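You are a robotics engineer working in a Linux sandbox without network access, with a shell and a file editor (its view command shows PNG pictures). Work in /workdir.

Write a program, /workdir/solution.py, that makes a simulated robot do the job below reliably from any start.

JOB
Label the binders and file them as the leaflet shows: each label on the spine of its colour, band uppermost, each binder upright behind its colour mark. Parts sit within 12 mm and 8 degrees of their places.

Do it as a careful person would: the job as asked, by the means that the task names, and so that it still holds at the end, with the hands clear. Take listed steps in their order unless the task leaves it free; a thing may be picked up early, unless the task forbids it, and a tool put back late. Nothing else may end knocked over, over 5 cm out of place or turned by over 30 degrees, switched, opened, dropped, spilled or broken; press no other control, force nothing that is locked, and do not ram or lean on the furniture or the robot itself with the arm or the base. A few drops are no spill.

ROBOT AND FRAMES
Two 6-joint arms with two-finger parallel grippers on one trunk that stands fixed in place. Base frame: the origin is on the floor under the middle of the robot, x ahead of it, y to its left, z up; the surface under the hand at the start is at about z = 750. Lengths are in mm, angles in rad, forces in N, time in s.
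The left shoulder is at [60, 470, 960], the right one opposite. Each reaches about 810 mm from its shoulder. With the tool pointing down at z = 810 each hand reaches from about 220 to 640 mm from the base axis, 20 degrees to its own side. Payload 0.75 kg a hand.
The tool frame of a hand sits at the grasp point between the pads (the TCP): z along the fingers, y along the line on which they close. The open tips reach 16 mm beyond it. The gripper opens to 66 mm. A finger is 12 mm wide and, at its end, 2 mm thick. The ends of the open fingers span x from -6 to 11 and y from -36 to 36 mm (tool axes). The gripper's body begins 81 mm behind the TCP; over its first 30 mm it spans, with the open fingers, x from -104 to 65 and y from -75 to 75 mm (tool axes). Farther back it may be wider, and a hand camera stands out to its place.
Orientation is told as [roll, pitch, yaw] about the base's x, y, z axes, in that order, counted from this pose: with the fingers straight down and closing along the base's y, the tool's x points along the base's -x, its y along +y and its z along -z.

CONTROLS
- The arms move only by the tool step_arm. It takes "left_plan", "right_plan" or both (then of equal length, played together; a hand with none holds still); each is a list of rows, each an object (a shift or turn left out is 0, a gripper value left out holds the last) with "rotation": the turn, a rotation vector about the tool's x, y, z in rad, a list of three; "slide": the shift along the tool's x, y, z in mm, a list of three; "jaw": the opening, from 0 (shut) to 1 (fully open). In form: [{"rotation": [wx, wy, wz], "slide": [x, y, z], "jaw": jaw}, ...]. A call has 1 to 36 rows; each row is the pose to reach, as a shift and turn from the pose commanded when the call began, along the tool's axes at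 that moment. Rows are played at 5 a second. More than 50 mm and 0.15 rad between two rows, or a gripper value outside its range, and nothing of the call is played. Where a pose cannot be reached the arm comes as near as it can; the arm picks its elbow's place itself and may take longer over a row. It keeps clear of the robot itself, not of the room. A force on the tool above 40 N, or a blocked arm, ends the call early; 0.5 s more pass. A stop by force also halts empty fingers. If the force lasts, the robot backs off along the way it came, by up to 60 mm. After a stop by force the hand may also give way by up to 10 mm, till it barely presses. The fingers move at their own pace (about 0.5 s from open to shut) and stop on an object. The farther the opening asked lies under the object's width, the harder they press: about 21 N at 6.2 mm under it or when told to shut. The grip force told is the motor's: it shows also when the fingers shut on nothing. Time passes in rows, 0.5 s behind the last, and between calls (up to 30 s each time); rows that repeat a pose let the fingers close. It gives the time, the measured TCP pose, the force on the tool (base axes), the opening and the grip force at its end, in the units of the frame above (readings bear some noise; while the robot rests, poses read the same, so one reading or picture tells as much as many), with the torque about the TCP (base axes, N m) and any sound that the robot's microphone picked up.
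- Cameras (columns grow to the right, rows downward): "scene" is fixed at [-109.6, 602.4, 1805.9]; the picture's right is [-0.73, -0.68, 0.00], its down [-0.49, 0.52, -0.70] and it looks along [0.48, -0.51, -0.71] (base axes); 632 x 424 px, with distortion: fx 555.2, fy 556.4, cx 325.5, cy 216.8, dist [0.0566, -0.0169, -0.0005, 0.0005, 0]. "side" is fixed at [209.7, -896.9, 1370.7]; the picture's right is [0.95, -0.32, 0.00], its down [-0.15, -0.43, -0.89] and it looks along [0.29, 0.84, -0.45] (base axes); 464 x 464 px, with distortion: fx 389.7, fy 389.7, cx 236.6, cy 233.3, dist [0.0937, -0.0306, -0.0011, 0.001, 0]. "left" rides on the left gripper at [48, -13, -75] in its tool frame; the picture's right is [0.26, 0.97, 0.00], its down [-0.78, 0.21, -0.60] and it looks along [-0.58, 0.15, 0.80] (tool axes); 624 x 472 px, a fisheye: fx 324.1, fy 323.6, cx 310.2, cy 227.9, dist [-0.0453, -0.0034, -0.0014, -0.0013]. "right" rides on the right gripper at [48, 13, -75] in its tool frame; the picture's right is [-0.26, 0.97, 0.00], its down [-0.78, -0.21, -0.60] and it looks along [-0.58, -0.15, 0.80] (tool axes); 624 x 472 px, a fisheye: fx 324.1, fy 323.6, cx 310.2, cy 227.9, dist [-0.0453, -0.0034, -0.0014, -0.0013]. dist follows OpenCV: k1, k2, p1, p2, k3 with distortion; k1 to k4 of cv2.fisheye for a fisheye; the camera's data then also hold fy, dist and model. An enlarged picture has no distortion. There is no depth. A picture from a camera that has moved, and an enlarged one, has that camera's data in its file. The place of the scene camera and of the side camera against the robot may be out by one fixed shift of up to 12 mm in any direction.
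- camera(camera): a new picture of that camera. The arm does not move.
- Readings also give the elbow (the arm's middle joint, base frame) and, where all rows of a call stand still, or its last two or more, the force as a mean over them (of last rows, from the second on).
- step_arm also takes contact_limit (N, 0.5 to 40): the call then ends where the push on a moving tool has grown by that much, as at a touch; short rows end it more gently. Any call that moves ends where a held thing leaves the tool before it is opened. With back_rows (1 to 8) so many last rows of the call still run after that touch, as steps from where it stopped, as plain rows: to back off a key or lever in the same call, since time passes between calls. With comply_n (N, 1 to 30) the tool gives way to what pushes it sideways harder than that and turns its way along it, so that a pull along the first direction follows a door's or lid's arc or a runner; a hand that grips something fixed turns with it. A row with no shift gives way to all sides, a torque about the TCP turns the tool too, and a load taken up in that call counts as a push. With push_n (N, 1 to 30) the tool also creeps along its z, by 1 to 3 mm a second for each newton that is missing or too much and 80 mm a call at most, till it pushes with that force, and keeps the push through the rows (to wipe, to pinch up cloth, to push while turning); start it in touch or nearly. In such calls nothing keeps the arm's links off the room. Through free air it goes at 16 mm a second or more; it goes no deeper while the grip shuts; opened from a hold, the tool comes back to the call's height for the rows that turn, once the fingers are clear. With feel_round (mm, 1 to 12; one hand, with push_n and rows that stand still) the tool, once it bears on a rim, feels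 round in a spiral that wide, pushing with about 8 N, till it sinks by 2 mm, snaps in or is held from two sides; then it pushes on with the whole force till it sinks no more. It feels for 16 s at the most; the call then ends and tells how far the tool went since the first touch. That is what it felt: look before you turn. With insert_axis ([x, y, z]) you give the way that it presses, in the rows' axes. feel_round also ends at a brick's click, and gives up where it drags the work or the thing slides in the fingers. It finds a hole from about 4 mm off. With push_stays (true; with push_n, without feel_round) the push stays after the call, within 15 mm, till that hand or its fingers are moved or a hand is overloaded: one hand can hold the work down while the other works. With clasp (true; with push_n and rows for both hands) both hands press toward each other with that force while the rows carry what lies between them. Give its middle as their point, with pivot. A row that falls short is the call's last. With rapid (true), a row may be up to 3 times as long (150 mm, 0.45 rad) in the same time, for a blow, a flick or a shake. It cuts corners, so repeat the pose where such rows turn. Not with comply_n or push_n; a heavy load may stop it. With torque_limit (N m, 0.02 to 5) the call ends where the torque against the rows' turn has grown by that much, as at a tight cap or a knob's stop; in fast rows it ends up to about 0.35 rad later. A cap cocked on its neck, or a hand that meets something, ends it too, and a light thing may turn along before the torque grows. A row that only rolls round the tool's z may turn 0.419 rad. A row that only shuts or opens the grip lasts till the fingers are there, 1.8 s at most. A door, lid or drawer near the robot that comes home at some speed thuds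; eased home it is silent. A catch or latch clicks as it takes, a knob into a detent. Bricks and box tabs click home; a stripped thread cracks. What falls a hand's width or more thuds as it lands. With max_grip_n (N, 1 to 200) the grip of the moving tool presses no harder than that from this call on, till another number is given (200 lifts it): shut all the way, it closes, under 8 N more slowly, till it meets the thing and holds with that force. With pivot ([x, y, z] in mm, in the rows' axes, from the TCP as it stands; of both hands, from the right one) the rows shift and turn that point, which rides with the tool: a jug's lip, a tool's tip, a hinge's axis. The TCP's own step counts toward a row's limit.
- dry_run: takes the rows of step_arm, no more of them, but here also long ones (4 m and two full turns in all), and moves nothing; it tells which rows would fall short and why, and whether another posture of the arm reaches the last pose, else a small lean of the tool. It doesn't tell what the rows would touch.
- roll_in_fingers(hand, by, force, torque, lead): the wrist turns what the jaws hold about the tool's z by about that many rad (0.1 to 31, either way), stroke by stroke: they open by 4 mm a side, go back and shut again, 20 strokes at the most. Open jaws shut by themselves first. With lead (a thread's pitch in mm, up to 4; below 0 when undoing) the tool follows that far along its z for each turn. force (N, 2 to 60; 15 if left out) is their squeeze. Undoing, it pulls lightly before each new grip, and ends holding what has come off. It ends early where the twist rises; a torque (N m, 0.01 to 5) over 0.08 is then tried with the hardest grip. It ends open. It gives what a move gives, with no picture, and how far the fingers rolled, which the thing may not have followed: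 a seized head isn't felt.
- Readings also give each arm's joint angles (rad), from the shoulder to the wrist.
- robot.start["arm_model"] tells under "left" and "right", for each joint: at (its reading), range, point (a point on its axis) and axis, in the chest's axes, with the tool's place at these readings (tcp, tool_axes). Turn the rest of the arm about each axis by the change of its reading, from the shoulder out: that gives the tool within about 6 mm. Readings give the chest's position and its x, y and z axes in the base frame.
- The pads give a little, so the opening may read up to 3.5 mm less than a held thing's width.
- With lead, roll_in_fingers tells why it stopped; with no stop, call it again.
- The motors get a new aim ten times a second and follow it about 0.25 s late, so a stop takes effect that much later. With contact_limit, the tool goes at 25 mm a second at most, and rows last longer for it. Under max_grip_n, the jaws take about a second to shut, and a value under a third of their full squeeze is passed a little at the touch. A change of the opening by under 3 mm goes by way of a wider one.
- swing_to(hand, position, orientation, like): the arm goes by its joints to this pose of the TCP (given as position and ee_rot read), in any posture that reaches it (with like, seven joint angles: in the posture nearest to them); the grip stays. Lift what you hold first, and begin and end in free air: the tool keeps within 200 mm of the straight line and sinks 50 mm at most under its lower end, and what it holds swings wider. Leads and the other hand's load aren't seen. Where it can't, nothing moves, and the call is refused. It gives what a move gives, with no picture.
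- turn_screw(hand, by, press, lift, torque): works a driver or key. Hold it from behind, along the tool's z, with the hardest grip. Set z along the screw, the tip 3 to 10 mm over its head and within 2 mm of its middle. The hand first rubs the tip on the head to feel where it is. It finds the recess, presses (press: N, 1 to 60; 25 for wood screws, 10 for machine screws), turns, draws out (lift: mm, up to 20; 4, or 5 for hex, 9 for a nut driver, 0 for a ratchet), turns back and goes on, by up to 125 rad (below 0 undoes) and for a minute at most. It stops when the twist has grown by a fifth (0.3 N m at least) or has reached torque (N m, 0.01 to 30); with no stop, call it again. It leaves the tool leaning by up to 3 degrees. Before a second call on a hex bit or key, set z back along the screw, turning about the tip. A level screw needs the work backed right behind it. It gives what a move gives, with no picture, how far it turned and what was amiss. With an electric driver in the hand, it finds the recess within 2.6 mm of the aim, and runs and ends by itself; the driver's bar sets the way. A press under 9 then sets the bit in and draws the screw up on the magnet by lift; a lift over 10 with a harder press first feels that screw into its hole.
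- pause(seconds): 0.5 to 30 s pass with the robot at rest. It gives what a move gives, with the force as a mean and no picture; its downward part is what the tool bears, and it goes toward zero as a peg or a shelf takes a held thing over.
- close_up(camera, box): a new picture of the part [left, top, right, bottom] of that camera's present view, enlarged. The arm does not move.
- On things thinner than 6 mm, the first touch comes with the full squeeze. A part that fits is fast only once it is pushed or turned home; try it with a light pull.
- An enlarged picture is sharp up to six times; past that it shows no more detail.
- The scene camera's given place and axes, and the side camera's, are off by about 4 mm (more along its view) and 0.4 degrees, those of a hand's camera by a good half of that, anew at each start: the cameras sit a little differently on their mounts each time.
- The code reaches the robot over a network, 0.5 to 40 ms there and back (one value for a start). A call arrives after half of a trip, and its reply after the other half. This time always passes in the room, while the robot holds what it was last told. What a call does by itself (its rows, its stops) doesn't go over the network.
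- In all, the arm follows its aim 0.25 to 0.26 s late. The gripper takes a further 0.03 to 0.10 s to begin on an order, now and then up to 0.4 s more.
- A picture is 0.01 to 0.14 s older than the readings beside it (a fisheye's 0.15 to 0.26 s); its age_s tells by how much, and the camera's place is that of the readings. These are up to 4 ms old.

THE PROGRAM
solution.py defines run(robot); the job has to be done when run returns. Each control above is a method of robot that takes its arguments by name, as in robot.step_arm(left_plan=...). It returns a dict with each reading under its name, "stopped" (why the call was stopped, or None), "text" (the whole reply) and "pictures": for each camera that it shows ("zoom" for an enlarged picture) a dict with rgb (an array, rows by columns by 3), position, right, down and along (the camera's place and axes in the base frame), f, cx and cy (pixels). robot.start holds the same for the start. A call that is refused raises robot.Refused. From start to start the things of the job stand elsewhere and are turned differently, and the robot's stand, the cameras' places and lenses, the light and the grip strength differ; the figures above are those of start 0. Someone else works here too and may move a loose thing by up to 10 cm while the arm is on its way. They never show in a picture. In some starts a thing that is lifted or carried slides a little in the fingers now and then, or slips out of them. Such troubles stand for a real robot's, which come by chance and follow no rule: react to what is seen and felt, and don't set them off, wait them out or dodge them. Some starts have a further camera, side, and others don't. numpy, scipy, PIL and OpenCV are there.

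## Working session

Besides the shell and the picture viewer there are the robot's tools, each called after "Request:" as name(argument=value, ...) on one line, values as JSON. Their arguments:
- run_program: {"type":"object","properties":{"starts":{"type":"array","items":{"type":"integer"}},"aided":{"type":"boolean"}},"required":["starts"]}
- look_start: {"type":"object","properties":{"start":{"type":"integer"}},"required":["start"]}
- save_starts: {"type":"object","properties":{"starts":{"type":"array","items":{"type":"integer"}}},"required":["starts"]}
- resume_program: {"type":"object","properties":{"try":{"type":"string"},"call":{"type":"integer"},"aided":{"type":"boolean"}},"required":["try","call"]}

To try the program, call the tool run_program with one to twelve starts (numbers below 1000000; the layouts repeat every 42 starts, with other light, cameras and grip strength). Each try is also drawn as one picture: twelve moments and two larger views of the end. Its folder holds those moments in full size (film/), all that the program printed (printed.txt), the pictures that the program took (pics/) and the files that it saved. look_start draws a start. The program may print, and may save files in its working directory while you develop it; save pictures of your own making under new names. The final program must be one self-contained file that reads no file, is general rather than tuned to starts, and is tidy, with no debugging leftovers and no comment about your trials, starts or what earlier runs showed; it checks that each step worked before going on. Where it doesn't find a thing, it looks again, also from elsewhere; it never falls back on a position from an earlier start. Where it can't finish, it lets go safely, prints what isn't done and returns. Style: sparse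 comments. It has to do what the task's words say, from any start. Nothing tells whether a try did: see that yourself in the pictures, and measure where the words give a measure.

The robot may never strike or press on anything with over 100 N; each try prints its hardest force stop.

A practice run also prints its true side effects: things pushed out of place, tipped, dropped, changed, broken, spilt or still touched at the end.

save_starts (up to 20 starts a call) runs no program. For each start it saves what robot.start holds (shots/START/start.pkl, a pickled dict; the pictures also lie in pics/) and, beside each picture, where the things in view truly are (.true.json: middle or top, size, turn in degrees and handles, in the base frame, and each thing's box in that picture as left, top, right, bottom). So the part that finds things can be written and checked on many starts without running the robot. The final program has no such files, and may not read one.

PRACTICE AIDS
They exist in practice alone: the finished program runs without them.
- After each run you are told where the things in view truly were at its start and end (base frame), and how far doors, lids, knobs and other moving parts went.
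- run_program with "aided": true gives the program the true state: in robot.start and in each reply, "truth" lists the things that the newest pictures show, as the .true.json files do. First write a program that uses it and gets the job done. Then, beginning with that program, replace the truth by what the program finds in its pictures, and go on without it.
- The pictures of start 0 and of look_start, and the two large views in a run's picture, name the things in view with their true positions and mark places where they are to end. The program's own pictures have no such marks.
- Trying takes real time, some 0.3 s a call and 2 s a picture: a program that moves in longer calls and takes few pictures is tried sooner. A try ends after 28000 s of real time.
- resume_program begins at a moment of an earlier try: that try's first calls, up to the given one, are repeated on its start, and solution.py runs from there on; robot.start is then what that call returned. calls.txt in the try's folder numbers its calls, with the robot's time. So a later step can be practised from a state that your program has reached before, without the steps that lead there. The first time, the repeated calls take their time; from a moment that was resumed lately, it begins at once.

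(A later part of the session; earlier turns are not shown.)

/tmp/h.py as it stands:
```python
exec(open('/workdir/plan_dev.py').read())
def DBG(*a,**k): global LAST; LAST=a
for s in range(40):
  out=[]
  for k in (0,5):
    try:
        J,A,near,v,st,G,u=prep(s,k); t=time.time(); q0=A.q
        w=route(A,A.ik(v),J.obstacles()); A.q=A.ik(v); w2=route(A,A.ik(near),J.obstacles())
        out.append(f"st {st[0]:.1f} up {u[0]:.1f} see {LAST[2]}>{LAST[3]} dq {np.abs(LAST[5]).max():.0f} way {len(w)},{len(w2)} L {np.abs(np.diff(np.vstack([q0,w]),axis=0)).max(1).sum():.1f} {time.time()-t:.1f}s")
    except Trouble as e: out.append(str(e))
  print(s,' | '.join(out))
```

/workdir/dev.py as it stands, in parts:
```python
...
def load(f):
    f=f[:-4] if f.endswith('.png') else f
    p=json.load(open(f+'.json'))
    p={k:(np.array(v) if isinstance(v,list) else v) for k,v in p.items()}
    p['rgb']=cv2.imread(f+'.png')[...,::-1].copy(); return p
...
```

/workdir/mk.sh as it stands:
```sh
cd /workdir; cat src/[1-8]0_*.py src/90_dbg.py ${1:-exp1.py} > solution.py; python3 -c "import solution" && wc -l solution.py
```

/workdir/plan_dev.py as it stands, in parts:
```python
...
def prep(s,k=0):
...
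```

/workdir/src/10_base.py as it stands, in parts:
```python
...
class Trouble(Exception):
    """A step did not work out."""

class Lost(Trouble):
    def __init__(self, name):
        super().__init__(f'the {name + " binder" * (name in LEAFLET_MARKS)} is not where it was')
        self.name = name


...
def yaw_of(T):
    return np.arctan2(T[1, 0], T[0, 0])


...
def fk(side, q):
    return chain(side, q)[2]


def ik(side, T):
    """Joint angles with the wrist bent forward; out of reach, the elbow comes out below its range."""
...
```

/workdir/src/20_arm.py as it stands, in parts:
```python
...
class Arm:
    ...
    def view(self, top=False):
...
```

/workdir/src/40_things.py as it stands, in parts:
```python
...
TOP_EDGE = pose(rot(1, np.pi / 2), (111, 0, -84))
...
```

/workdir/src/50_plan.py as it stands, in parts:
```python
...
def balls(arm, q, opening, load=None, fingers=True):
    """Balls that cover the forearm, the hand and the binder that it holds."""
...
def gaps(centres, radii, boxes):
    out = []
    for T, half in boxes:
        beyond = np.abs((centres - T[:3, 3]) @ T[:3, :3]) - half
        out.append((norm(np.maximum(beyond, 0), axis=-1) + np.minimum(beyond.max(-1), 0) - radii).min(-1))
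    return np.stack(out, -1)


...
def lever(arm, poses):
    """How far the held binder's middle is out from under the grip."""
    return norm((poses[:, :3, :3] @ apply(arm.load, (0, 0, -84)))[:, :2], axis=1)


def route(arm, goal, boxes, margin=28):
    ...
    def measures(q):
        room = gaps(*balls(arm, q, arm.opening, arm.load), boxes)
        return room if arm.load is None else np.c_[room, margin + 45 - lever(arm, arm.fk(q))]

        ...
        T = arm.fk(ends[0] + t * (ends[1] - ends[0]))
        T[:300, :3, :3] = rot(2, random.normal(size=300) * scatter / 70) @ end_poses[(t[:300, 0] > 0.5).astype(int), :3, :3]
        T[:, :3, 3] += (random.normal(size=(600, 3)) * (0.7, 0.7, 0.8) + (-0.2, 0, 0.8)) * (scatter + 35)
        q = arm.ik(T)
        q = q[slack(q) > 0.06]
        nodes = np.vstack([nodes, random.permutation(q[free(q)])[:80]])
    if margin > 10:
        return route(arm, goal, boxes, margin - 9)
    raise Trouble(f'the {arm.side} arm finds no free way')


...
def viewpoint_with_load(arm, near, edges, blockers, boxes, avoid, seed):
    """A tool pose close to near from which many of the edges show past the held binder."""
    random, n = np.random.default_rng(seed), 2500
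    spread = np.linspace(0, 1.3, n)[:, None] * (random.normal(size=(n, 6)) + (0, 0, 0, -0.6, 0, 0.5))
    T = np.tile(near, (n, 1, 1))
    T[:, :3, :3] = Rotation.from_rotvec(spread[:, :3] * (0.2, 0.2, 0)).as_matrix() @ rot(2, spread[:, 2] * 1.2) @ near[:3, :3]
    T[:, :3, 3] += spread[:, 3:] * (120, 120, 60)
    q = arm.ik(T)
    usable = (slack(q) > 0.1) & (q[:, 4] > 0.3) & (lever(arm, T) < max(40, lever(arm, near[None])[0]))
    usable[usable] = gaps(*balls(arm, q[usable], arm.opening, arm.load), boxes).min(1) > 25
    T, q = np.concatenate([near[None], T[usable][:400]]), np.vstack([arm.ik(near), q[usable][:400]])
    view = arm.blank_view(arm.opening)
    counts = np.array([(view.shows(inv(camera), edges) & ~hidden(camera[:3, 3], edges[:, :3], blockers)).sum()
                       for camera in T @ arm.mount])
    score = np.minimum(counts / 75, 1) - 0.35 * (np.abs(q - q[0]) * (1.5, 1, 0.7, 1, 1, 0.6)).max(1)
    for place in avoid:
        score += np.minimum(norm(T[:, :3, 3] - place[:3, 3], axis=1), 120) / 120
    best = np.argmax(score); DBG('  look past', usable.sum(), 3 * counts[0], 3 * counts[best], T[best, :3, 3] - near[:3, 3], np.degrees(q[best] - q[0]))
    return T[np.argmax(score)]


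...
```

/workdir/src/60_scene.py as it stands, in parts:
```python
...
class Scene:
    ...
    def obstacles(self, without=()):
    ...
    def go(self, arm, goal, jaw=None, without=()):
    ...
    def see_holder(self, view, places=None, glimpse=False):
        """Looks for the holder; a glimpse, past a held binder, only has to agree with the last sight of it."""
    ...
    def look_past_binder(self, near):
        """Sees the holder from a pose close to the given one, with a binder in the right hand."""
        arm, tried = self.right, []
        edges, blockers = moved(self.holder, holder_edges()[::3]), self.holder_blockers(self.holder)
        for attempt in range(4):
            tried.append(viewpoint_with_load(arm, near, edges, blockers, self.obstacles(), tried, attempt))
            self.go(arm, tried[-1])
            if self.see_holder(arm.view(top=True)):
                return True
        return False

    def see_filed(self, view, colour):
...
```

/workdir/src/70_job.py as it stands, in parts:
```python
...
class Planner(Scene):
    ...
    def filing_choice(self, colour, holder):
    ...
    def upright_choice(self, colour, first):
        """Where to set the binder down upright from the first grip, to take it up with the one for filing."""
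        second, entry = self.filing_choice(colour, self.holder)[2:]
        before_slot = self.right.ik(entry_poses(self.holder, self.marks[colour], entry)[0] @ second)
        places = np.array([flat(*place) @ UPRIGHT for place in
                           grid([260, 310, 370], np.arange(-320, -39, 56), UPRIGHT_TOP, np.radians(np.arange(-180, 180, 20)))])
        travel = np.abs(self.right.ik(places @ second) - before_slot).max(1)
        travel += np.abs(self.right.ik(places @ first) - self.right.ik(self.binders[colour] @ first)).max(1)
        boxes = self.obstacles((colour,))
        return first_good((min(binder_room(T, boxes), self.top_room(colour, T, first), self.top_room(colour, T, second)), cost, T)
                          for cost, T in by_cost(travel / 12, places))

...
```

```bash
cd /workdir; python3 - <<'E'
def sub(f,a,b,n=1):
    s=open(f).read(); assert s.count(a)>=1,(f,a); open(f,'w').write(s.replace(a,b) if n==0 else s.replace(a,b,n))
f='src/50_plan.py'
sub(f,"""    score = np.minimum(counts / 75, 1) - 0.35 * (np.abs(q - q[0]) * (1.5, 1, 0.7, 1, 1, 0.6)).max(1)
""","""    to_near, from_here = ((np.abs(q - end) * (1.5, 1, 0.7, 1, 1, 0.6)).max(1) for end in (q[0], arm.q))
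    score = np.minimum(counts / 65, 1) - 0.45 * to_near - 0.25 * from_here
""")
sub('src/60_scene.py',"""            self.go(arm, tried[-1])
            if self.see_holder(arm.view(top=True)):""","""            try:
                self.go(arm, tried[-1])
            except NoWay:
                continue
            if self.see_holder(arm.view(top=True)):""")
sub(f,"raise Trouble(f'the {arm.side} arm finds no free way')","raise NoWay(f'the {arm.side} arm finds no free way')")
sub('src/10_base.py',"class Lost(Trouble):","class NoWay(Trouble):\n    pass\n\n\nclass Lost(Trouble):")
sub('src/70_job.py',"""        travel = np.abs(self.right.ik(places @ second) - before_slot).max(1)
""","""        travel = 1.5 * np.abs(self.right.ik(places @ second) - before_slot).max(1)
""")
E
python3 /tmp/h.py | awk '{print}' | cut -c1-140
```

```text
0 st 0.6 up 1.0 see 63>327 dq 60 way 2,2 L 1.2 0.2s | st 0.7 up 0.7 see 33>132 dq 19 way 1,2 L 0.4 0.0s
1 st 0.7 up 1.0 see 165>231 dq 13 way 3,1 L 2.2 0.4s | st 0.8 up 1.0 see 39>162 dq 32 way 1,2 L 0.3 0.2s
2 st 0.7 up 0.8 see 42>531 dq 19 way 2,2 L 1.1 0.0s | st 0.8 up 0.7 see 48>189 dq 69 way 2,2 L 0.8 0.0s
3 st 0.8 up 0.8 see 18>435 dq 17 way 3,2 L 1.0 0.4s | st 0.8 up 0.8 see 6>213 dq 19 way 2,2 L 1.0 0.0s
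4 st 0.8 up 0.7 see 66>543 dq 16 way 3,3 L 1.4 0.1s | st 0.8 up 1.0 see 33>156 dq 26 way 1,2 L 0.8 0.0s
5 st 0.7 up 0.7 see 0>243 dq 16 way 2,1 L 1.3 0.0s | st 0.8 up 0.9 see 0>132 dq 27 way 2,3 L 2.2 0.6s
6 st 0.8 up 0.7 see 6>243 dq 28 way 3,2 L 1.4 0.1s | st 0.8 up 0.9 see 0>84 dq 20 way 2,2 L 1.6 0.1s
7 st 0.8 up 1.0 see 282>282 dq 0 way 3,1 L 1.9 0.2s | st 0.6 up 1.0 see 39>207 dq 42 way 2,1 L 0.6 0.0s
8 st 0.8 up 1.0 see 324>324 dq 0 way 2,1 L 0.7 0.7s | st 0.8 up 1.0 see 33>117 dq 8 way 2,2 L 1.4 0.0s
9 st 0.8 up 0.9 see 87>426 dq 13 way 3,3 L 2.0 0.3s | st 0.8 up 0.8 see 48>159 dq 31 way 3,2 L 1.9 0.1s
10 st -0.0 up 0.8 see 12>354 dq 26 way 2,2 L 1.6 0.1s | st 0.8 up 0.8 see 0>111 dq 32 way 1,3 L 1.9 0.1s
11 st 0.7 up 0.8 see 18>297 dq 21 way 2,2 L 1.5 0.2s | st 0.8 up 0.9 see 0>153 dq 17 way 2,1 L 1.8 0.0s
12 st 0.8 up 0.8 see 18>411 dq 24 way 2,1 L 0.8 0.0s | st 0.8 up 0.9 see 39>162 dq 36 way 2,3 L 0.9 0.2s
13 st 0.7 up 0.8 see 6>468 dq 37 way 2,1 L 1.0 0.1s | st 0.8 up 0.7 see 33>129 dq 17 way 1,1 L 0.8 0.0s
14 st 0.7 up 1.0 see 330>330 dq 0 way 3,1 L 2.0 0.3s | st 0.7 up 1.0 see 39>159 dq 18 way 1,2 L 0.9 0.0s
15 st 0.7 up 1.0 see 45>219 dq 44 way 2,1 L 0.8 0.0s | st 0.6 up 1.0 see 33>111 dq 15 way 2,1 L 0.4 0.0s
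16 st 0.7 up 1.0 see 162>198 dq 10 way 1,1 L 0.5 0.0s | st 0.7 up 1.0 see 33>156 dq 55 way 1,1 L 0.8 0.0s
17 st 0.8 up 0.7 see 6>249 dq 19 way 3,2 L 1.7 0.1s | st 0.8 up 0.9 see 12>174 dq 28 way 1,4 L 0.8 0.3s
18 st 0.8 up 1.0 see 0>207 dq 27 way 3,2 L 2.0 0.3s | st 0.8 up 1.0 see 48>186 dq 37 way 1,2 L 0.4 0.0s
19 st 0.6 up 1.0 see 63>342 dq 42 way 2,3 L 1.0 0.1s | st 0.8 up 0.7 see 33>126 dq 17 way 1,1 L 0.3 0.0s
20 st 0.8 up 0.8 see 162>195 dq 7 way 1,1 L 0.5 0.0s | st 0.8 up 1.0 see 33>165 dq 36 way 2,2 L 0.6 0.1s
21 st 0.8 up 0.8 see 30>204 dq 29 way 2,1 L 0.6 0.0s | st 0.8 up 1.0 see 39>195 dq 24 way 2,2 L 1.6 0.1s
22 st 0.8 up 1.0 see 174>261 dq 7 way 1,1 L 0.5 0.0s | st 0.8 up 1.0 see 33>147 dq 47 way 1,2 L 0.2 0.0s
23 st 0.8 up 1.0 see 186>186 dq 0 way 3,1 L 1.9 0.1s | st 0.8 up 1.0 see 39>174 dq 37 way 1,1 L 1.7 0.0s
24 st 0.6 up 1.0 see 282>282 dq 0 way 3,1 L 1.1 0.1s | st 0.7 up 1.0 see 39>192 dq 48 way 1,1 L 0.5 0.0s
25 st 0.8 up 0.8 see 45>228 dq 68 way 1,1 L 0.5 0.0s | st 0.8 up 1.0 see 33>159 dq 58 way 1,1 L 0.9 0.0s
26 st 0.8 up 1.0 see 357>357 dq 0 way 2,1 L 0.6 0.0s | st 0.8 up 1.0 see 33>162 dq 60 way 1,1 L 0.8 0.0s
27 st 0.8 up 1.0 see 282>282 dq 0 way 2,1 L 1.1 0.0s | st 0.8 up 1.0 see 39>192 dq 42 way 1,1 L 0.4 0.0s
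28 st 0.7 up 1.0 see 282>282 dq 0 way 5,1 L 1.6 0.5s | st 0.8 up 1.0 see 39>171 dq 41 way 2,1 L 2.2 0.1s
29 st 1.0 up 0.7 see 282>282 dq 0 way 3,1 L 1.6 0.2s | st 0.8 up 1.0 see 39>201 dq 36 way 3,3 L 1.2 0.2s
30 st 0.8 up 0.9 see 42>261 dq 12 way 2,1 L 1.1 0.0s | st 0.8 up 1.0 see 39>174 dq 18 way 3,2 L 1.4 0.1s
31 st 0.8 up 1.0 see 270>270 dq 0 way 3,1 L 2.0 0.1s | st 0.8 up 0.8 see 39>180 dq 35 way 2,1 L 1.9 0.0s
32 st 0.8 up 1.0 see 303>303 dq 0 way 2,1 L 0.8 0.0s | st 0.8 up 1.0 see 33>159 dq 51 way 1,1 L 0.7 0.0s
33 the right arm finds no free way | st 0.8 up 1.0 see 33>126 dq 21 way 1,1 L 1.1 0.0s
34 st 0.8 up 1.0 see 348>348 dq 0 way 2,1 L 0.5 0.0s | st 0.8 up 1.0 see 33>126 dq 24 way 2,1 L 0.6 0.0s
35 st 0.8 up 1.0 see 282>282 dq 0 way 3,1 L 2.2 0.3s | st 0.7 up 1.0 see 39>177 dq 45 way 2,1 L 1.9 0.0s
36 st 0.8 up 1.0 see 30>228 dq 12 way 2,1 L 1.6 0.1s | st 0.8 up 0.8 see 48>186 dq 33 way 2,1 L 2.2 0.0s
37 st 0.8 up 0.8 see 18>408 dq 13 way 1,2 L 1.2 0.0s | st 0.8 up 0.8 see 0>180 dq 24 way 2,1 L 2.1 0.0s
38 st 0.8 up 0.9 see 219>219 dq 0 way 3,1 L 1.7 0.1s | st 0.8 up 0.7 see 9>198 dq 22 way 3,2 L 2.1 0.1s
39 st 0.9 up 0.8 see 219>219 dq 0 way 3,1 L 1.4 0.1s | st 0.8 up 0.8 see 9>204 dq 24 way 3,1 L 2.0 0.1s
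```

```bash
cd /workdir; cat > /tmp/i.py <<'E'
exec(open('/workdir/plan_dev.py').read())
for s,k in ((33,0),):
    J,A,near,v,st,G,u=prep(s,k); B=J.obstacles()
    print('==',s,'holder',J.holder[:2,3],np.degrees(yaw_of(J.holder)).round(),J.filing_choice(A.colour,J.holder)[::3],J.block[:2,3],np.degrees(yaw_of(J.block)))
    for q in (A.q,A.ik(v),A.ik(near)):
        g=gaps(*balls(A,q[None],21,A.load),B)[0]; T=A.fk(q)@A.load@TOP_EDGE; print('  ',q,round(g.min()),g.argmin(),T[:3,3].round(),np.degrees(yaw_of(T)).round())
    q=np.linspace(A.q,A.ik(v),12); g=gaps(*balls(A,q,21,A.load),J.obstacles()); print(g.min(1),g.argmin(1),lever(A,A.fk(q)))
E
python3 /tmp/i.py
```

```text
  look past 418 276 276 [0. 0. 0.] [0. 0. 0. 0. 0. 0.] 
== 33 holder [ 602. -410.] -121.0 (np.float64(0.9381841063170149), [(-98, 92), (-80, 48)]) [492. -17.] -36.0
   [ 1.14  0.19  1.61 -0.54  1.33  1.62] 36 0 [ 370. -152. 1012.] -20.0
   [ 0.61  0.37  1.16 -0.48  1.41  1.18] -3 7 [ 566. -280. 1070.] -31.0
   [ 0.61  0.37  1.16 -0.48  1.41  1.18] -3 7 [ 566. -280. 1070.] -31.0
[36.   36.6  38.1  37.65 38.4  41.61 41.51 30.06 29.58 34.99 17.9  -2.76] [ 0 10 10 10 10 10 12 12 12 12 13  7] [49.45 49.2  49.   48.85 48.75 48.69 48.69 48.74 48.84 48.99 49.19 49.45]
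```

```bash
cd /workdir; python3 - <<'E'
def sub(f,a,b,n=1):
    s=open(f).read(); assert s.count(a)>=1,(f,a); open(f,'w').write(s.replace(a,b) if n==0 else s.replace(a,b,n))
f='src/50_plan.py'
sub(f,"np.c_[room, margin + 45 - lever(arm, arm.fk(q))]","np.c_[room, margin + max(45, lever(arm, end_poses).min() + 10) - lever(arm, arm.fk(q))]")
E
python3 /tmp/h.py | grep -c "no free"; bash mk.sh
```

```text
0
1705 solution.py
```

Request:
run_program(starts=[1,2,3,5,7,10,20,25], aided=true)

```text
start 1: the program ran to its end; ended at 295 s after 320 calls; force stops 0; side effects: none; picture: runs/026_start1/film.png
truly, at the start (base frame, mm): binder holder middle [563.0, -376.0, 845.0], turned 13.0 degrees; red binder middle [451.0, 245.0, 842.0], turned -97.0 degrees; red spine label middle [460.0, -51.0, 810.0], turned -54.0 degrees; blue binder middle [467.0, 376.0, 842.0], turned -97.0 degrees; blue spine label middle [523.0, -138.0, 810.0], turned -54.0 degrees; yellow binder middle [441.0, 157.0, 842.0], turned -97.0 degrees; yellow spine label middle [439.0, -21.0, 810.0], turned -54.0 degrees; green binder middle [462.0, 332.0, 842.0], turned -97.0 degrees; green spine label middle [544.0, -168.0, 810.0], turned -54.0 degrees; purple binder middle [446.0, 201.0, 842.0], turned -97.0 degrees; purple spine label middle [481.0, -80.0, 810.0], turned -54.0 degrees; orange binder middle [456.0, 288.0, 842.0], turned -97.0 degrees; orange spine label middle [502.0, -109.0, 810.0], turned -54.0 degrees; label block middle [512.0, -80.0, 780.0], turned -54.0 degrees; slotted sorter middle [454.0, 267.0, 775.0], turned -97.0 degrees
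truly, at the end (base frame, mm): binder holder middle [611.0, -342.0, 845.0], turned 11.0 degrees; red binder middle [451.0, 245.0, 842.0], turned -97.0 degrees; red spine label middle [460.0, -51.0, 810.0], turned -54.0 degrees; blue binder middle [467.0, 376.0, 842.0], turned -97.0 degrees; blue spine label middle [523.0, -138.0, 810.0], turned -54.0 degrees; yellow binder middle [441.0, 157.0, 842.0], turned -97.0 degrees; yellow spine label middle [439.0, -21.0, 810.0], turned -54.0 degrees; green binder middle [462.0, 332.0, 842.0], turned -97.0 degrees; green spine label middle [544.0, -168.0, 810.0], turned -54.0 degrees; purple binder middle [446.0, 201.0, 842.0], turned -97.0 degrees; purple spine label middle [481.0, -80.0, 810.0], turned -54.0 degrees; orange binder middle [456.0, 288.0, 842.0], turned -97.0 degrees; orange spine label middle [502.0, -109.0, 810.0], turned -54.0 degrees
! 44 the fingers missed the holder place_holder>drag_holder>shut
! 53 the fingers missed the holder place_holder>drag_holder>shut
! 62 the fingers missed the holder place_holder>drag_holder>shut
! 71 the fingers missed the holder place_holder>drag_holder>shut
! 82 the fingers missed the holder place_holder>drag_holder>shut
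! 91 the fingers missed the holder place_holder>drag_holder>shut
! 101 the fingers missed the holder place_holder>drag_holder>shut
! 110 the fingers missed the holder place_holder>drag_holder>shut
! 120 the fingers missed the holder place_holder>drag_holder>shut
! 129 the fingers missed the holder place_holder>drag_holder>shut
! 138 the fingers missed the holder place_holder>drag_holder>shut
! 147 the fingers missed the holder place_holder>drag_holder>shut
! 160 the yellow binder is not where it was bring>grip_binder
! 175 the yellow binder is not where it was bring>grip_binder
! 190 the yellow binder is not where it was bring>grip_binder
! 205 the yellow binder is not where it was bring>grip_binder
! 217 the blue binder is not where it was bring>grip_binder
! 232 the blue binder is not where it was bring>grip_binder
! 247 the blue binder is not where it was bring>grip_binder
! 262 the blue binder is not where it was bring>grip_binder
! 274 the red binder is not where it was bring>grip_binder
! 289 the red binder is not where it was bring>grip_binder
! 304 the red binder is not where it was bring>grip_binder
! 319 the red binder is not where it was bring>grip_binder
filed 0

start 2: the program ran to its end; ended at 702 s after 558 calls; force stops 0; side effects: lb binder purple is still touched; picture: runs/026_start2/film.png
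truly, at the start (base frame, mm): binder holder middle [607.0, -451.0, 845.0], turned 0.0 degrees; red binder middle [500.0, 246.0, 842.0], turned -63.0 degrees; red spine label middle [387.0, -52.0, 810.0], turned -72.0 degrees; blue binder middle [441.0, 364.0, 842.0], turned -63.0 degrees; blue spine label middle [421.0, -155.0, 810.0], turned -72.0 degrees; yellow binder middle [540.0, 167.0, 842.0], turned -63.0 degrees; yellow spine label middle [376.0, -18.0, 810.0], turned -72.0 degrees; green binder middle [461.0, 325.0, 842.0], turned -63.0 degrees; green spine label middle [432.0, -189.0, 810.0], turned -72.0 degrees; purple binder middle [520.0, 207.0, 842.0], turned -63.0 degrees; purple spine label middle [398.0, -86.0, 810.0], turned -72.0 degrees; orange binder middle [481.0, 285.0, 842.0], turned -63.0 degrees; orange spine label middle [409.0, -121.0, 810.0], turned -72.0 degrees; label block middle [428.0, -96.0, 780.0], turned -72.0 degrees; leaflet middle [666.0, -136.0, 889.0], turned -102.0 degrees; slotted sorter middle [490.0, 266.0, 775.0], turned -63.0 degrees
truly, at the end (base frame, mm): binder holder middle [491.0, -455.0, 845.0], turned 0.0 degrees; red binder middle [267.0, -55.0, 817.0], turned -178.0 degrees; red spine label middle [387.0, -52.0, 810.0], turned -72.0 degrees; blue binder middle [295.0, -38.0, 813.0], turned -178.0 degrees; blue spine label middle [421.0, -155.0, 810.0], turned -72.0 degrees; yellow binder middle [328.0, 1.0, 813.0], turned -178.0 degrees; yellow spine label middle [376.0, -18.0, 810.0], turned -72.0 degrees; green binder middle [513.0, -458.0, 867.0], turned 1.0 degrees; green spine label middle [513.0, -542.0, 903.0], turned 1.0 degrees; purple binder middle [185.0, -164.0, 834.0], turned -180.0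 degrees; purple spine label middle [185.0, -203.0, 918.0], turned 180.0 degrees; orange binder middle [586.0, -458.0, 867.0], turned 1.0 degrees; orange spine label middle [587.0, -542.0, 905.0], turned 1.0 degrees; lower shell middle [460.0, 553.0, 760.0], turned -90.0 degrees
truly, parts that move: clip box lid turns from 0 (shut) to 150 (open) degrees: -0 at the start, -0 to -0 on the way, -0 at the end
! 227 the purple binder is not where it was stand_upright>grip_binder
! 239 the purple binder is not to be seen find_binder
! 251 the purple binder is not to be seen find_binder
! 263 the purple binder is not to be seen find_binder
! 334 the right arm does not reach there stand_upright>slide
! 404 the yellow binder is not where it was bring>set_down
! 416 the yellow binder is not to be seen find_binder
! 428 the yellow binder is not to be seen find_binder
! 440 the yellow binder is not to be seen find_binder
! 464 the block is not where it was take_label
! 473 the block is not where it was take_label
! 485 the block is not where it was take_label
! 494 the block is not where it was take_label
! 521 the red binder is not where it was bring>set_down
! 533 the red binder is not to be seen find_binder
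! 545 the red binder is not to be seen find_binder
! 557 the red binder is not to be seen find_binder
filed 2

start 3: the program ran to its end; ended at 630 s after 510 calls; force stops 4, the hardest at 51 N; side effects: lb binder red is still touched; lb binder green is still touched; lb binder red does not stay where it was left; picture: runs/026_start3/film.png
truly, at the start (base frame, mm): binder holder middle [594.0, -431.0, 845.0], turned 38.0 degrees; red binder middle [460.0, 235.0, 842.0], turned -120.0 degrees; red spine label middle [522.0, -25.0, 810.0], turned -118.0 degrees; blue binder middle [526.0, 350.0, 842.0], turned -120.0 degrees; blue spine label middle [471.0, -120.0, 810.0], turned -118.0 degrees; yellow binder middle [417.0, 159.0, 842.0], turned -120.0 degrees; yellow spine label middle [539.0, 7.0, 810.0], turned -118.0 degrees; green binder middle [504.0, 312.0, 842.0], turned -120.0 degrees; green spine label middle [454.0, -151.0, 810.0], turned -118.0 degrees; purple binder middle [439.0, 197.0, 842.0], turned -120.0 degrees; purple spine label middle [505.0, -56.0, 810.0], turned -118.0 degrees; orange binder middle [482.0, 273.0, 842.0], turned -120.0 degrees; orange spine label middle [488.0, -88.0, 810.0], turned -118.0 degrees; slotted sorter middle [471.0, 254.0, 775.0], turned -120.0 degrees; label block middle [519.0, -84.0, 780.0], turned -118.0 degrees
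truly, at the end (base frame, mm): binder holder middle [589.0, -493.0, 845.0], turned 39.0 degrees; red binder middle [355.0, -142.0, 883.0], turned 178.0 degrees; red spine label middle [522.0, -25.0, 810.0], turned -118.0 degrees; blue binder middle [355.0, -111.0, 792.0], turned 180.0 degrees; blue spine label middle [471.0, -120.0, 810.0], turned -118.0 degrees; yellow binder middle [246.0, -113.0, 820.0], turned 180.0 degrees; yellow spine label middle [539.0, 7.0, 810.0], turned -118.0 degrees; green binder middle [222.0, -53.0, 811.0], turned 180.0 degrees; green spine label middle [455.0, -152.0, 810.0], turned -118.0 degrees; purple binder middle [352.0, -318.0, 761.0], turned 86.0 degrees; purple spine label middle [266.0, -352.0, 761.0], turned -39.0 degrees; orange binder middle [665.0, -434.0, 867.0], turned 39.0 degrees; orange spine label middle [717.0, -500.0, 903.0], turned 39.0 degrees; label block middle [519.0, -84.0, 780.0], turned -118.0 degrees; leaflet middle [721.0, -71.0, 889.0], turned -99.0 degrees
truly, parts that move: clip box lid turns from 0 (shut) to 150 (open) degrees: -0 at the start, -0 to -0 on the way, -0 at the end
! 277 something is in the way of the right hand file>creep
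! 297 the purple binder is not where it was file>grip_binder
! 309 the purple binder is not to be seen find_binder
! 321 the purple binder is not to be seen find_binder
! 352 the right arm was stopped take_label>settle>slide>follow>send
! 360 the right arm was stopped take_label>settle>slide>follow>send
! 367 the right arm was stopped take_label>settle>slide>follow>send
! 374 the right arm was stopped take_label>settle>slide>follow>send
! 395 the yellow binder is not where it was bring>set_down
! 407 the yellow binder is not to be seen find_binder
! 419 the yellow binder is not to be seen find_binder
! 431 the yellow binder is not to be seen find_binder
! 457 the blue binder is not where it was bring>set_down
! 469 the blue binder is not to be seen find_binder
! 481 the blue binder is not to be seen find_binder
! 493 the blue binder is not to be seen find_binder
FAILED Refused('row 1 steps farther than a row can; nothing moved') ['work', 'step', 'bring', 'set_down', 'release', 'jaw', 'send', 'call', 'call', '_answer']

start 5: the program ran to its end; ended at 980 s after 802 calls; force stops 0; side effects: none; picture: runs/026_start5/film.png
truly, at the start (base frame, mm): binder holder middle [652.0, -462.0, 845.0], turned 101.0 degrees; red binder middle [501.0, 213.0, 842.0], turned -91.0 degrees; red spine label middle [506.0, -52.0, 810.0], turned -103.0 degrees; blue binder middle [502.0, 345.0, 842.0], turned -91.0 degrees; blue spine label middle [481.0, -157.0, 810.0], turned -103.0 degrees; yellow binder middle [500.0, 125.0, 842.0], turned -91.0 degrees; yellow spine label middle [514.0, -17.0, 810.0], turned -103.0 degrees; green binder middle [502.0, 301.0, 842.0], turned -91.0 degrees; green spine label middle [473.0, -192.0, 810.0], turned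 -103.0 degrees; purple binder middle [500.0, 169.0, 842.0], turned -91.0 degrees; purple spine label middle [498.0, -87.0, 810.0], turned -103.0 degrees; orange binder middle [501.0, 257.0, 842.0], turned -91.0 degrees; orange spine label middle [490.0, -122.0, 810.0], turned -103.0 degrees; thumb cap middle [500.0, 690.0, 758.0], turned -90.0 degrees; lower shell middle [510.0, 503.0, 760.0], turned -90.0 degrees; label block middle [519.0, -110.0, 780.0], turned -103.0 degrees
truly, at the end (base frame, mm): binder holder middle [649.0, -461.0, 845.0], turned 103.0 degrees; red binder middle [673.0, -551.0, 867.0], turned 102.0 degrees; red spine label middle [756.0, -534.0, 902.0], turned 102.0 degrees; blue binder middle [661.0, -512.0, 867.0], turned 104.0 degrees; blue spine label middle [743.0, -492.0, 903.0], turned 104.0 degrees; yellow binder middle [656.0, -475.0, 867.0], turned 101.0 degrees; yellow spine label middle [739.0, -460.0, 902.0], turned 101.0 degrees; green binder middle [650.0, -441.0, 867.0], turned 101.0 degrees; green spine label middle [732.0, -424.0, 904.0], turned 101.0 degrees; purple binder middle [642.0, -409.0, 867.0], turned 102.0 degrees; purple spine label middle [725.0, -391.0, 906.0], turned 102.0 degrees; orange binder middle [322.0, -541.0, 761.0], turned -88.0 degrees; orange spine label middle [342.0, -451.0, 760.0], turned -169.0 degrees
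truly, parts that move: clip box lid turns from 0 (shut) to 150 (open) degrees: -0 at the start, -0 to -0 on the way, -0 at the end
! 756 something is in the way of the right hand file>creep
! 776 the orange binder is not where it was file>grip_binder
! 788 the orange binder is not to be seen find_binder
! 800 the orange binder is not to be seen find_binder
filed 5

start 7: the program ran to its end; ended at 960 s after 757 calls; force stops 0; side effects: none; picture: runs/026_start7/film.png
truly, at the start (base frame, mm): binder holder middle [453.0, -390.0, 845.0], turned -75.0 degrees; red binder middle [499.0, 235.0, 842.0], turned -83.0 degrees; red spine label middle [541.0, -46.0, 810.0], turned -116.0 degrees; blue binder middle [484.0, 366.0, 842.0], turned -83.0 degrees; blue spine label middle [493.0, -142.0, 810.0], turned -116.0 degrees; yellow binder middle [510.0, 147.0, 842.0], turned -83.0 degrees; yellow spine label middle [557.0, -13.0, 810.0], turned -116.0 degrees; green binder middle [489.0, 322.0, 842.0], turned -83.0 degrees; green spine label middle [477.0, -175.0, 810.0], turned -116.0 degrees; purple binder middle [504.0, 191.0, 842.0], turned -83.0 degrees; purple spine label middle [525.0, -78.0, 810.0], turned -116.0 degrees; orange binder middle [494.0, 278.0, 842.0], turned -83.0 degrees; orange spine label middle [509.0, -110.0, 810.0], turned -116.0 degrees; slotted sorter middle [497.0, 256.0, 775.0], turned -83.0 degrees; label block middle [540.0, -105.0, 780.0], turned -116.0 degrees; leaflet middle [709.0, -4.0, 889.0], turned -95.0 degrees
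truly, at the end (base frame, mm): binder holder middle [454.0, -390.0, 845.0], turned -74.0 degrees; red binder middle [425.0, -303.0, 867.0], turned -74.0 degrees; red spine label middle [344.0, -327.0, 903.0], turned -74.0 degrees; blue binder middle [443.0, -337.0, 867.0], turned -74.0 degrees; blue spine label middle [362.0, -360.0, 905.0], turned -74.0 degrees; yellow binder middle [454.0, -372.0, 867.0], turned -74.0 degrees; yellow spine label middle [373.0, -396.0, 901.0], turned -74.0 degrees; green binder middle [464.0, -407.0, 867.0], turned -74.0 degrees; green spine label middle [383.0, -430.0, 903.0], turned -74.0 degrees; purple binder middle [472.0, -445.0, 867.0], turned -74.0 degrees; purple spine label middle [391.0, -468.0, 903.0], turned -74.0 degrees; orange binder middle [483.0, -477.0, 867.0], turned -73.0 degrees; orange spine label middle [402.0, -502.0, 905.0], turned -73.0 degrees
! 179 the fingers missed the purple label take_label>shut
! 531 the fingers missed the blue label take_label>shut
filed 6

start 10: the program ran to its end; ended at 897 s after 745 calls; force stops 0; side effects: none; picture: runs/026_start10/film.png
truly, at the start (base frame, mm): binder holder middle [580.0, -485.0, 845.0], turned 95.0 degrees; red binder middle [433.0, 197.0, 842.0], turned -108.0 degrees; red spine label middle [511.0, -22.0, 810.0], turned -123.0 degrees; blue binder middle [474.0, 322.0, 842.0], turned -108.0 degrees; blue spine label middle [452.0, -112.0, 810.0], turned -123.0 degrees; yellow binder middle [406.0, 113.0, 842.0], turned -108.0 degrees; yellow spine label middle [531.0, 8.0, 810.0], turned -123.0 degrees; green binder middle [460.0, 280.0, 842.0], turned -108.0 degrees; green spine label middle [433.0, -143.0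, 810.0], turned -123.0 degrees; purple binder middle [420.0, 155.0, 842.0], turned -108.0 degrees; purple spine label middle [492.0, -52.0, 810.0], turned -123.0 degrees; orange binder middle [447.0, 238.0, 842.0], turned -108.0 degrees; orange spine label middle [472.0, -82.0, 810.0], turned -123.0 degrees; slotted sorter middle [440.0, 217.0, 775.0], turned -108.0 degrees; label block middle [503.0, -81.0, 780.0], turned -123.0 degrees
truly, at the end (base frame, mm): binder holder middle [580.0, -485.0, 845.0], turned 95.0 degrees; red binder middle [591.0, -578.0, 867.0], turned 94.0 degrees; red spine label middle [675.0, -572.0, 905.0], turned 94.0 degrees; blue binder middle [587.0, -540.0, 867.0], turned 94.0 degrees; blue spine label middle [671.0, -534.0, 904.0], turned 94.0 degrees; yellow binder middle [585.0, -504.0, 867.0], turned 96.0 degrees; yellow spine label middle [669.0, -494.0, 904.0], turned 96.0 degrees; green binder middle [579.0, -469.0, 867.0], turned 95.0 degrees; green spine label middle [663.0, -462.0, 905.0], turned 95.0 degrees; purple binder middle [575.0, -431.0, 867.0], turned 96.0 degrees; purple spine label middle [659.0, -422.0, 904.0], turned 96.0 degrees; orange binder middle [573.0, -394.0, 867.0], turned 96.0 degrees; orange spine label middle [657.0, -387.0, 906.0], turned 96.0 degrees; lower shell middle [460.0, 504.0, 760.0], turned -90.0 degrees
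truly, parts that move: clip box lid turns from 0 (shut) to 150 (open) degrees: -0 at the start, -0 to -0 on the way, -0 at the end
filed 6

start 20: the program ran to its end; ended at 1007 s after 820 calls; force stops 0; side effects: none; picture: runs/026_start20/film.png
truly, at the start (base frame, mm): binder holder middle [536.0, -417.0, 845.0], turned -98.0 degrees; red binder middle [465.0, 254.0, 842.0], turned -115.0 degrees; red spine label middle [510.0, -14.0, 810.0], turned -67.0 degrees; blue binder middle [521.0, 374.0, 842.0], turned -115.0 degrees; blue spine label middle [553.0, -113.0, 810.0], turned -67.0 degrees; yellow binder middle [427.0, 175.0, 842.0], turned -115.0 degrees; yellow spine label middle [496.0, 20.0, 810.0], turned -67.0 degrees; green binder middle [502.0, 334.0, 842.0], turned -115.0 degrees; green spine label middle [567.0, -146.0, 810.0], turned -67.0 degrees; purple binder middle [446.0, 214.0, 842.0], turned -115.0 degrees; purple spine label middle [525.0, -47.0, 810.0], turned -67.0 degrees; orange binder middle [483.0, 294.0, 842.0], turned -115.0 degrees; orange spine label middle [539.0, -80.0, 810.0], turned -67.0 degrees; slotted sorter middle [474.0, 274.0, 775.0], turned -115.0 degrees; label block middle [555.0, -53.0, 780.0], turned -67.0 degrees; leaflet middle [710.0, -61.0, 889.0], turned -91.0 degrees
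truly, at the end (base frame, mm): binder holder middle [537.0, -418.0, 845.0], turned -97.0 degrees; red binder middle [549.0, -328.0, 867.0], turned -98.0 degrees; red spine label middle [466.0, -316.0, 904.0], turned -98.0 degrees; blue binder middle [542.0, -365.0, 867.0], turned -98.0 degrees; blue spine label middle [459.0, -354.0, 904.0], turned -98.0 degrees; yellow binder middle [537.0, -400.0, 867.0], turned -98.0 degrees; yellow spine label middle [453.0, -388.0, 904.0], turned -98.0 degrees; green binder middle [537.0, -436.0, 867.0], turned -98.0 degrees; green spine label middle [453.0, -424.0, 906.0], turned -98.0 degrees; purple binder middle [525.0, -470.0, 867.0], turned -97.0 degrees; purple spine label middle [442.0, -460.0, 901.0], turned -97.0 degrees; orange binder middle [530.0, -509.0, 867.0], turned -98.0 degrees; orange spine label middle [447.0, -497.0, 903.0], turned -98.0 degrees
truly, parts that move: clip box lid turns from 0 (shut) to 150 (open) degrees: -0 at the start, -0 to -0 on the way, -0 at the end
! 268 something is in the way of the right hand file>creep
filed 6

start 25: the program ran to its end; ended at 923 s after 761 calls; force stops 0; side effects: none; picture: runs/026_start25/film.png
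truly, at the start (base frame, mm): binder holder middle [629.0, -521.0, 845.0], turned 179.0 degrees; red binder middle [539.0, 172.0, 842.0], turned -89.0 degrees; red spine label middle [496.0, -74.0, 810.0], turned -114.0 degrees; blue binder middle [538.0, 304.0, 842.0], turned -89.0 degrees; blue spine label middle [453.0, -173.0, 810.0], turned -114.0 degrees; yellow binder middle [540.0, 84.0, 842.0], turned -89.0 degrees; yellow spine label middle [510.0, -41.0, 810.0], turned -114.0 degrees; green binder middle [539.0, 260.0, 842.0], turned -89.0 degrees; green spine label middle [438.0, -206.0, 810.0], turned -114.0 degrees; purple binder middle [540.0, 128.0, 842.0], turned -89.0 degrees; purple spine label middle [481.0, -107.0, 810.0], turned -114.0 degrees; orange binder middle [539.0, 216.0, 842.0], turned -89.0 degrees; orange spine label middle [467.0, -140.0, 810.0], turned -114.0 degrees; thumb cap middle [500.0, 690.0, 758.0], turned -90.0 degrees; lower shell middle [510.0, 503.0, 760.0], turned -90.0 degrees; battery cover middle [620.0, 503.0, 757.0], turned -90.0 degrees
truly, at the end (base frame, mm): binder holder middle [604.0, -526.0, 845.0], turned 179.0 degrees; red binder middle [696.0, -529.0, 867.0], turned 178.0 degrees; red spine label middle [702.0, -445.0, 906.0], turned 178.0 degrees; blue binder middle [657.0, -527.0, 867.0], turned 178.0 degrees; blue spine label middle [659.0, -442.0, 905.0], turned 178.0 degrees; yellow binder middle [620.0, -531.0, 867.0], turned 177.0 degrees; yellow spine label middle [624.0, -446.0, 901.0], turned 177.0 degrees; green binder middle [585.0, -530.0, 867.0], turned 179.0 degrees; green spine label middle [588.0, -445.0, 904.0], turned 179.0 degrees; purple binder middle [550.0, -524.0, 867.0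], turned 178.0 degrees; purple spine label middle [553.0, -439.0, 906.0], turned 178.0 degrees; orange binder middle [510.0, -528.0, 867.0], turned 179.0 degrees; orange spine label middle [512.0, -444.0, 904.0], turned 179.0 degrees
truly, parts that move: clip box lid turns from 0 (shut) to 150 (open) degrees: -0 at the start, -0 to -0 on the way, -0 at the end
filed 6
```

```bash
cd /workdir; sed -n 1,45p runs/026_start1/dbg.txt | cut -c1-170; echo; grep -n -B12 -A6 '!!!!! the yellow' runs/026_start1/dbg.txt | head -40 | cut -c1-170
```

```text
mount left [ 0.9 -2.4  2.4] 0.73 
mount right [-0.2 -0.3  0.3] 0.52 
mount right [-0.  -0.3  0. ] 0.71 
block True 404 0.97 1 | err [3.7 2. ] 0.0 #14
block False 409 0.99 2 | err [0.3 2. ] -0.9 #17
error right [-16.1  -0.4  -6.8  43.4  14.7   6.6   0.2  -0.2   0.8] 14.579330403005228 
holder 21 392 0.68 0 | err [0.2 0.4] -0.6 #20
holder 4 91 0.47 1 | err [ 0.4 -0.6] -0.2 #23
holder 10 111 0.57 2 | err [ 1.3 -0.6] 1.6 #23
block False 258 0.64 1 | err [-2.1  9.1] -3.7 #26
block False 411 0.99 2 | err [-0.2  3.1] -3.0 #29
error left [-11.3  -1.5   2.6  38.3 -11.7 -11.6  -0.2   1.2   0.9] 14.980210647125006 
binder red 21 127 0.73 32 65 0 | err [-2.5  5. ] -1.4 #32
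binder blue 21 127 0.68 32 53 0 | err [1.2 5.2] -1.8 #32
binder yellow 21 147 0.92 32 79 0 | err [-6.2  7.4] -1.4 #32
binder green 21 136 0.72 25 68 0 | err [-0.   6.8] -2.1 #32
binder purple 21 122 0.87 32 61 0 | err [-4.1  6.3] -1.6 #32
binder orange 21 180 0.96 31 107 0 | err [-0.3  6.4] -2.0 #32
===== orange 
drag 1 [ 564.3 -376.6] [ 476.5 -396.1] -0.0 
holder 4 77 0.33 7 | err [-47.1 -32. ] 4.5 #35
holder 10 140 0.56 2 | err [-40.6 -12. ] 2.2 #35
  home 28.3 1.4 
holder 4 137 0.61 0 | err [-40.4 -11.3] 1.8 #38
  home 1.0 0.7 
missed r 56.3 [ 461.8 -374.3  815.1]  F [-0.4 -0.2 -0.4] o 0.0 22.8   
!!!!! the fingers missed the holder step>place_holder>drag_holder>shut call 44 
   at l 40.9 [ 321.1  309.  1249.5]  F [ 0.1  0.7 -4.6] o 65.9 0.1   
   at r 59.0 [ 470.8 -412.3  853. ]  F [-1.4  0.2 -4.5] o 24.1 0.1   
drag 1 [ 570.6 -353.3] [ 468.2 -376.6] 0.0 
holder 4 139 0.62 0 | err [-40.5 -11.2] 1.8 #47
  home 1.7 0.1 
missed r 64.9 [ 461.3 -373.8  815.9]  F [ 4.  -0.2 -1.1] o 0.0 25.9   
!!!!! the fingers missed the holder step>place_holder>drag_holder>shut call 53 
   at l 40.9 [ 321.1  309.  1249.5]  F [ 0.1  0.7 -4.6] o 65.9 0.1   
   at r 67.3 [ 469.7 -411.5  853.2]  F [-1.5  0.7 -4.7] o 24.1 0.0   
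drag 1 [ 570.5 -353.2] [ 482.7 -373.1] -0.0 
holder 4 147 0.64 0 | err [-40.4 -11.1] 1.7 #56
  home 1.4 0.3 
missed r 73.4 [ 460.8 -373.1  814.2]  F [ 3.  -0.6 -0.5] o 0.0 25.4   
!!!!! the fingers missed the holder step>place_holder>drag_holder>shut call 62 
   at l 40.9 [ 321.1  309.  1249.5]  F [ 0.1  0.7 -4.6] o 65.9 0.1   
   at r 76.3 [ 468.8 -411.2  852.1]  F [-1.4  1.1 -3.9] o 24.1 0.0   
drag 1 [ 570.6 -353.1] [ 482.8 -372.9] 0.0 
holder 4 146 0.64 0 | err [-40.2 -11. ] 1.7 #65

107-   at l 40.9 [ 321.1  309.  1249.5]  F [ 0.1  0.7 -4.6] o 65.9 0.1   
108-   at r 157.3 [ 470.7 -410.8  849.7]  F [-1.3  0.8 -5.6] o 24.1 0.0   
109-===== yellow 
110-station 0.7784283127016359 [280. -60.] -95.0 
111-binder yellow 4 62 0.93 32 17 1 | err [-3.   6.3] -1.7 #151
112-  home 86.4 6.3 
113-binder yellow 4 53 0.91 22 11 0 | err [-2.9  6.5] -1.8 #154
114-  home 82.4 5.9 
115-binder yellow 4 53 0.95 20 13 0 | err [-2.7  6.4] -1.8 #157
116-  home 82.4 5.9 
117-binder yellow 4 50 0.91 20 11 0 | err [-2.7  6.4] -1.9 #160
118-  home 82.2 6.0 
119:!!!!! the yellow binder is not where it was step>bring>grip_binder call 160 
120-   at l 169.5 [ 396.2  218.4 1018.9]  F [-6.2  4.7 -2.8] o 36.0 0.1   
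121-   at r 161.2 [ 333.  -469.8 1179.8]  F [-1.  -1.9 -5.1] o 24.1 0.0   
122-binder yellow 21 148 0.91 32 79 0 | err [-9.8  8. ] -1.2 #163
123-station 0.7784339637931494 [280. -60.] -95.0 
124-binder yellow 4 62 0.93 32 17 1 | err [-5.6  7.2] -1.5 #166
125-  home 88.8 6.2 
126-binder yellow 4 53 0.91 22 11 0 | err [-5.6  7. ] -1.6 #169
127-  home 83.2 5.6 
128-binder yellow 4 51 0.91 20 11 0 | err [-5.4  6.9] -1.6 #172
129-  home 83.2 5.6 
130-binder yellow 4 50 0.91 20 11 0 | err [-5.3  6.8] -1.6 #175
131-  home 83.1 5.6 
132:!!!!! the yellow binder is not where it was step>bring>grip_binder call 175 
133-   at l 181.4 [ 393.1  218.  1020.5]  F [-2.3  1.5 -0.1] o 36.0 0.0   
134-   at r 161.2 [ 333.  -469.8 1179.8]  F [-1.  -1.9 -5.1] o 24.1 0.0   
135-binder yellow 21 141 0.91 32 73 0 | err [-12.6   9.1] -1.0 #178
136-station 0.7784339637931494 [280. -60.] -95.0 
137-binder yellow 4 62 0.93 32 17 1 | err [-8.   8.2] -1.3 #181
138-  home 86.7 6.3 
139-binder yellow 4 50 0.91 20 11 0 | err [-7.7  8. ] -1.4 #184
140-  home 83.5 5.8 
141-binder yellow 4 49 0.91 19 11 0 | err [-7.8  7.9] -1.4 #187
142-  home 83.5 5.8 
143-binder yellow 4 49 0.91 19 11 0 | err [-7.8  7.8] -1.4 #190
144-  home 83.5 5.8 
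145:!!!!! the yellow binder is not where it was step>bring>grip_binder call 190 
146-   at l 193.1 [ 391.1  220.6 1020.4]  F [-3.8  2.8 -1.2] o 36.0 0.1   
```

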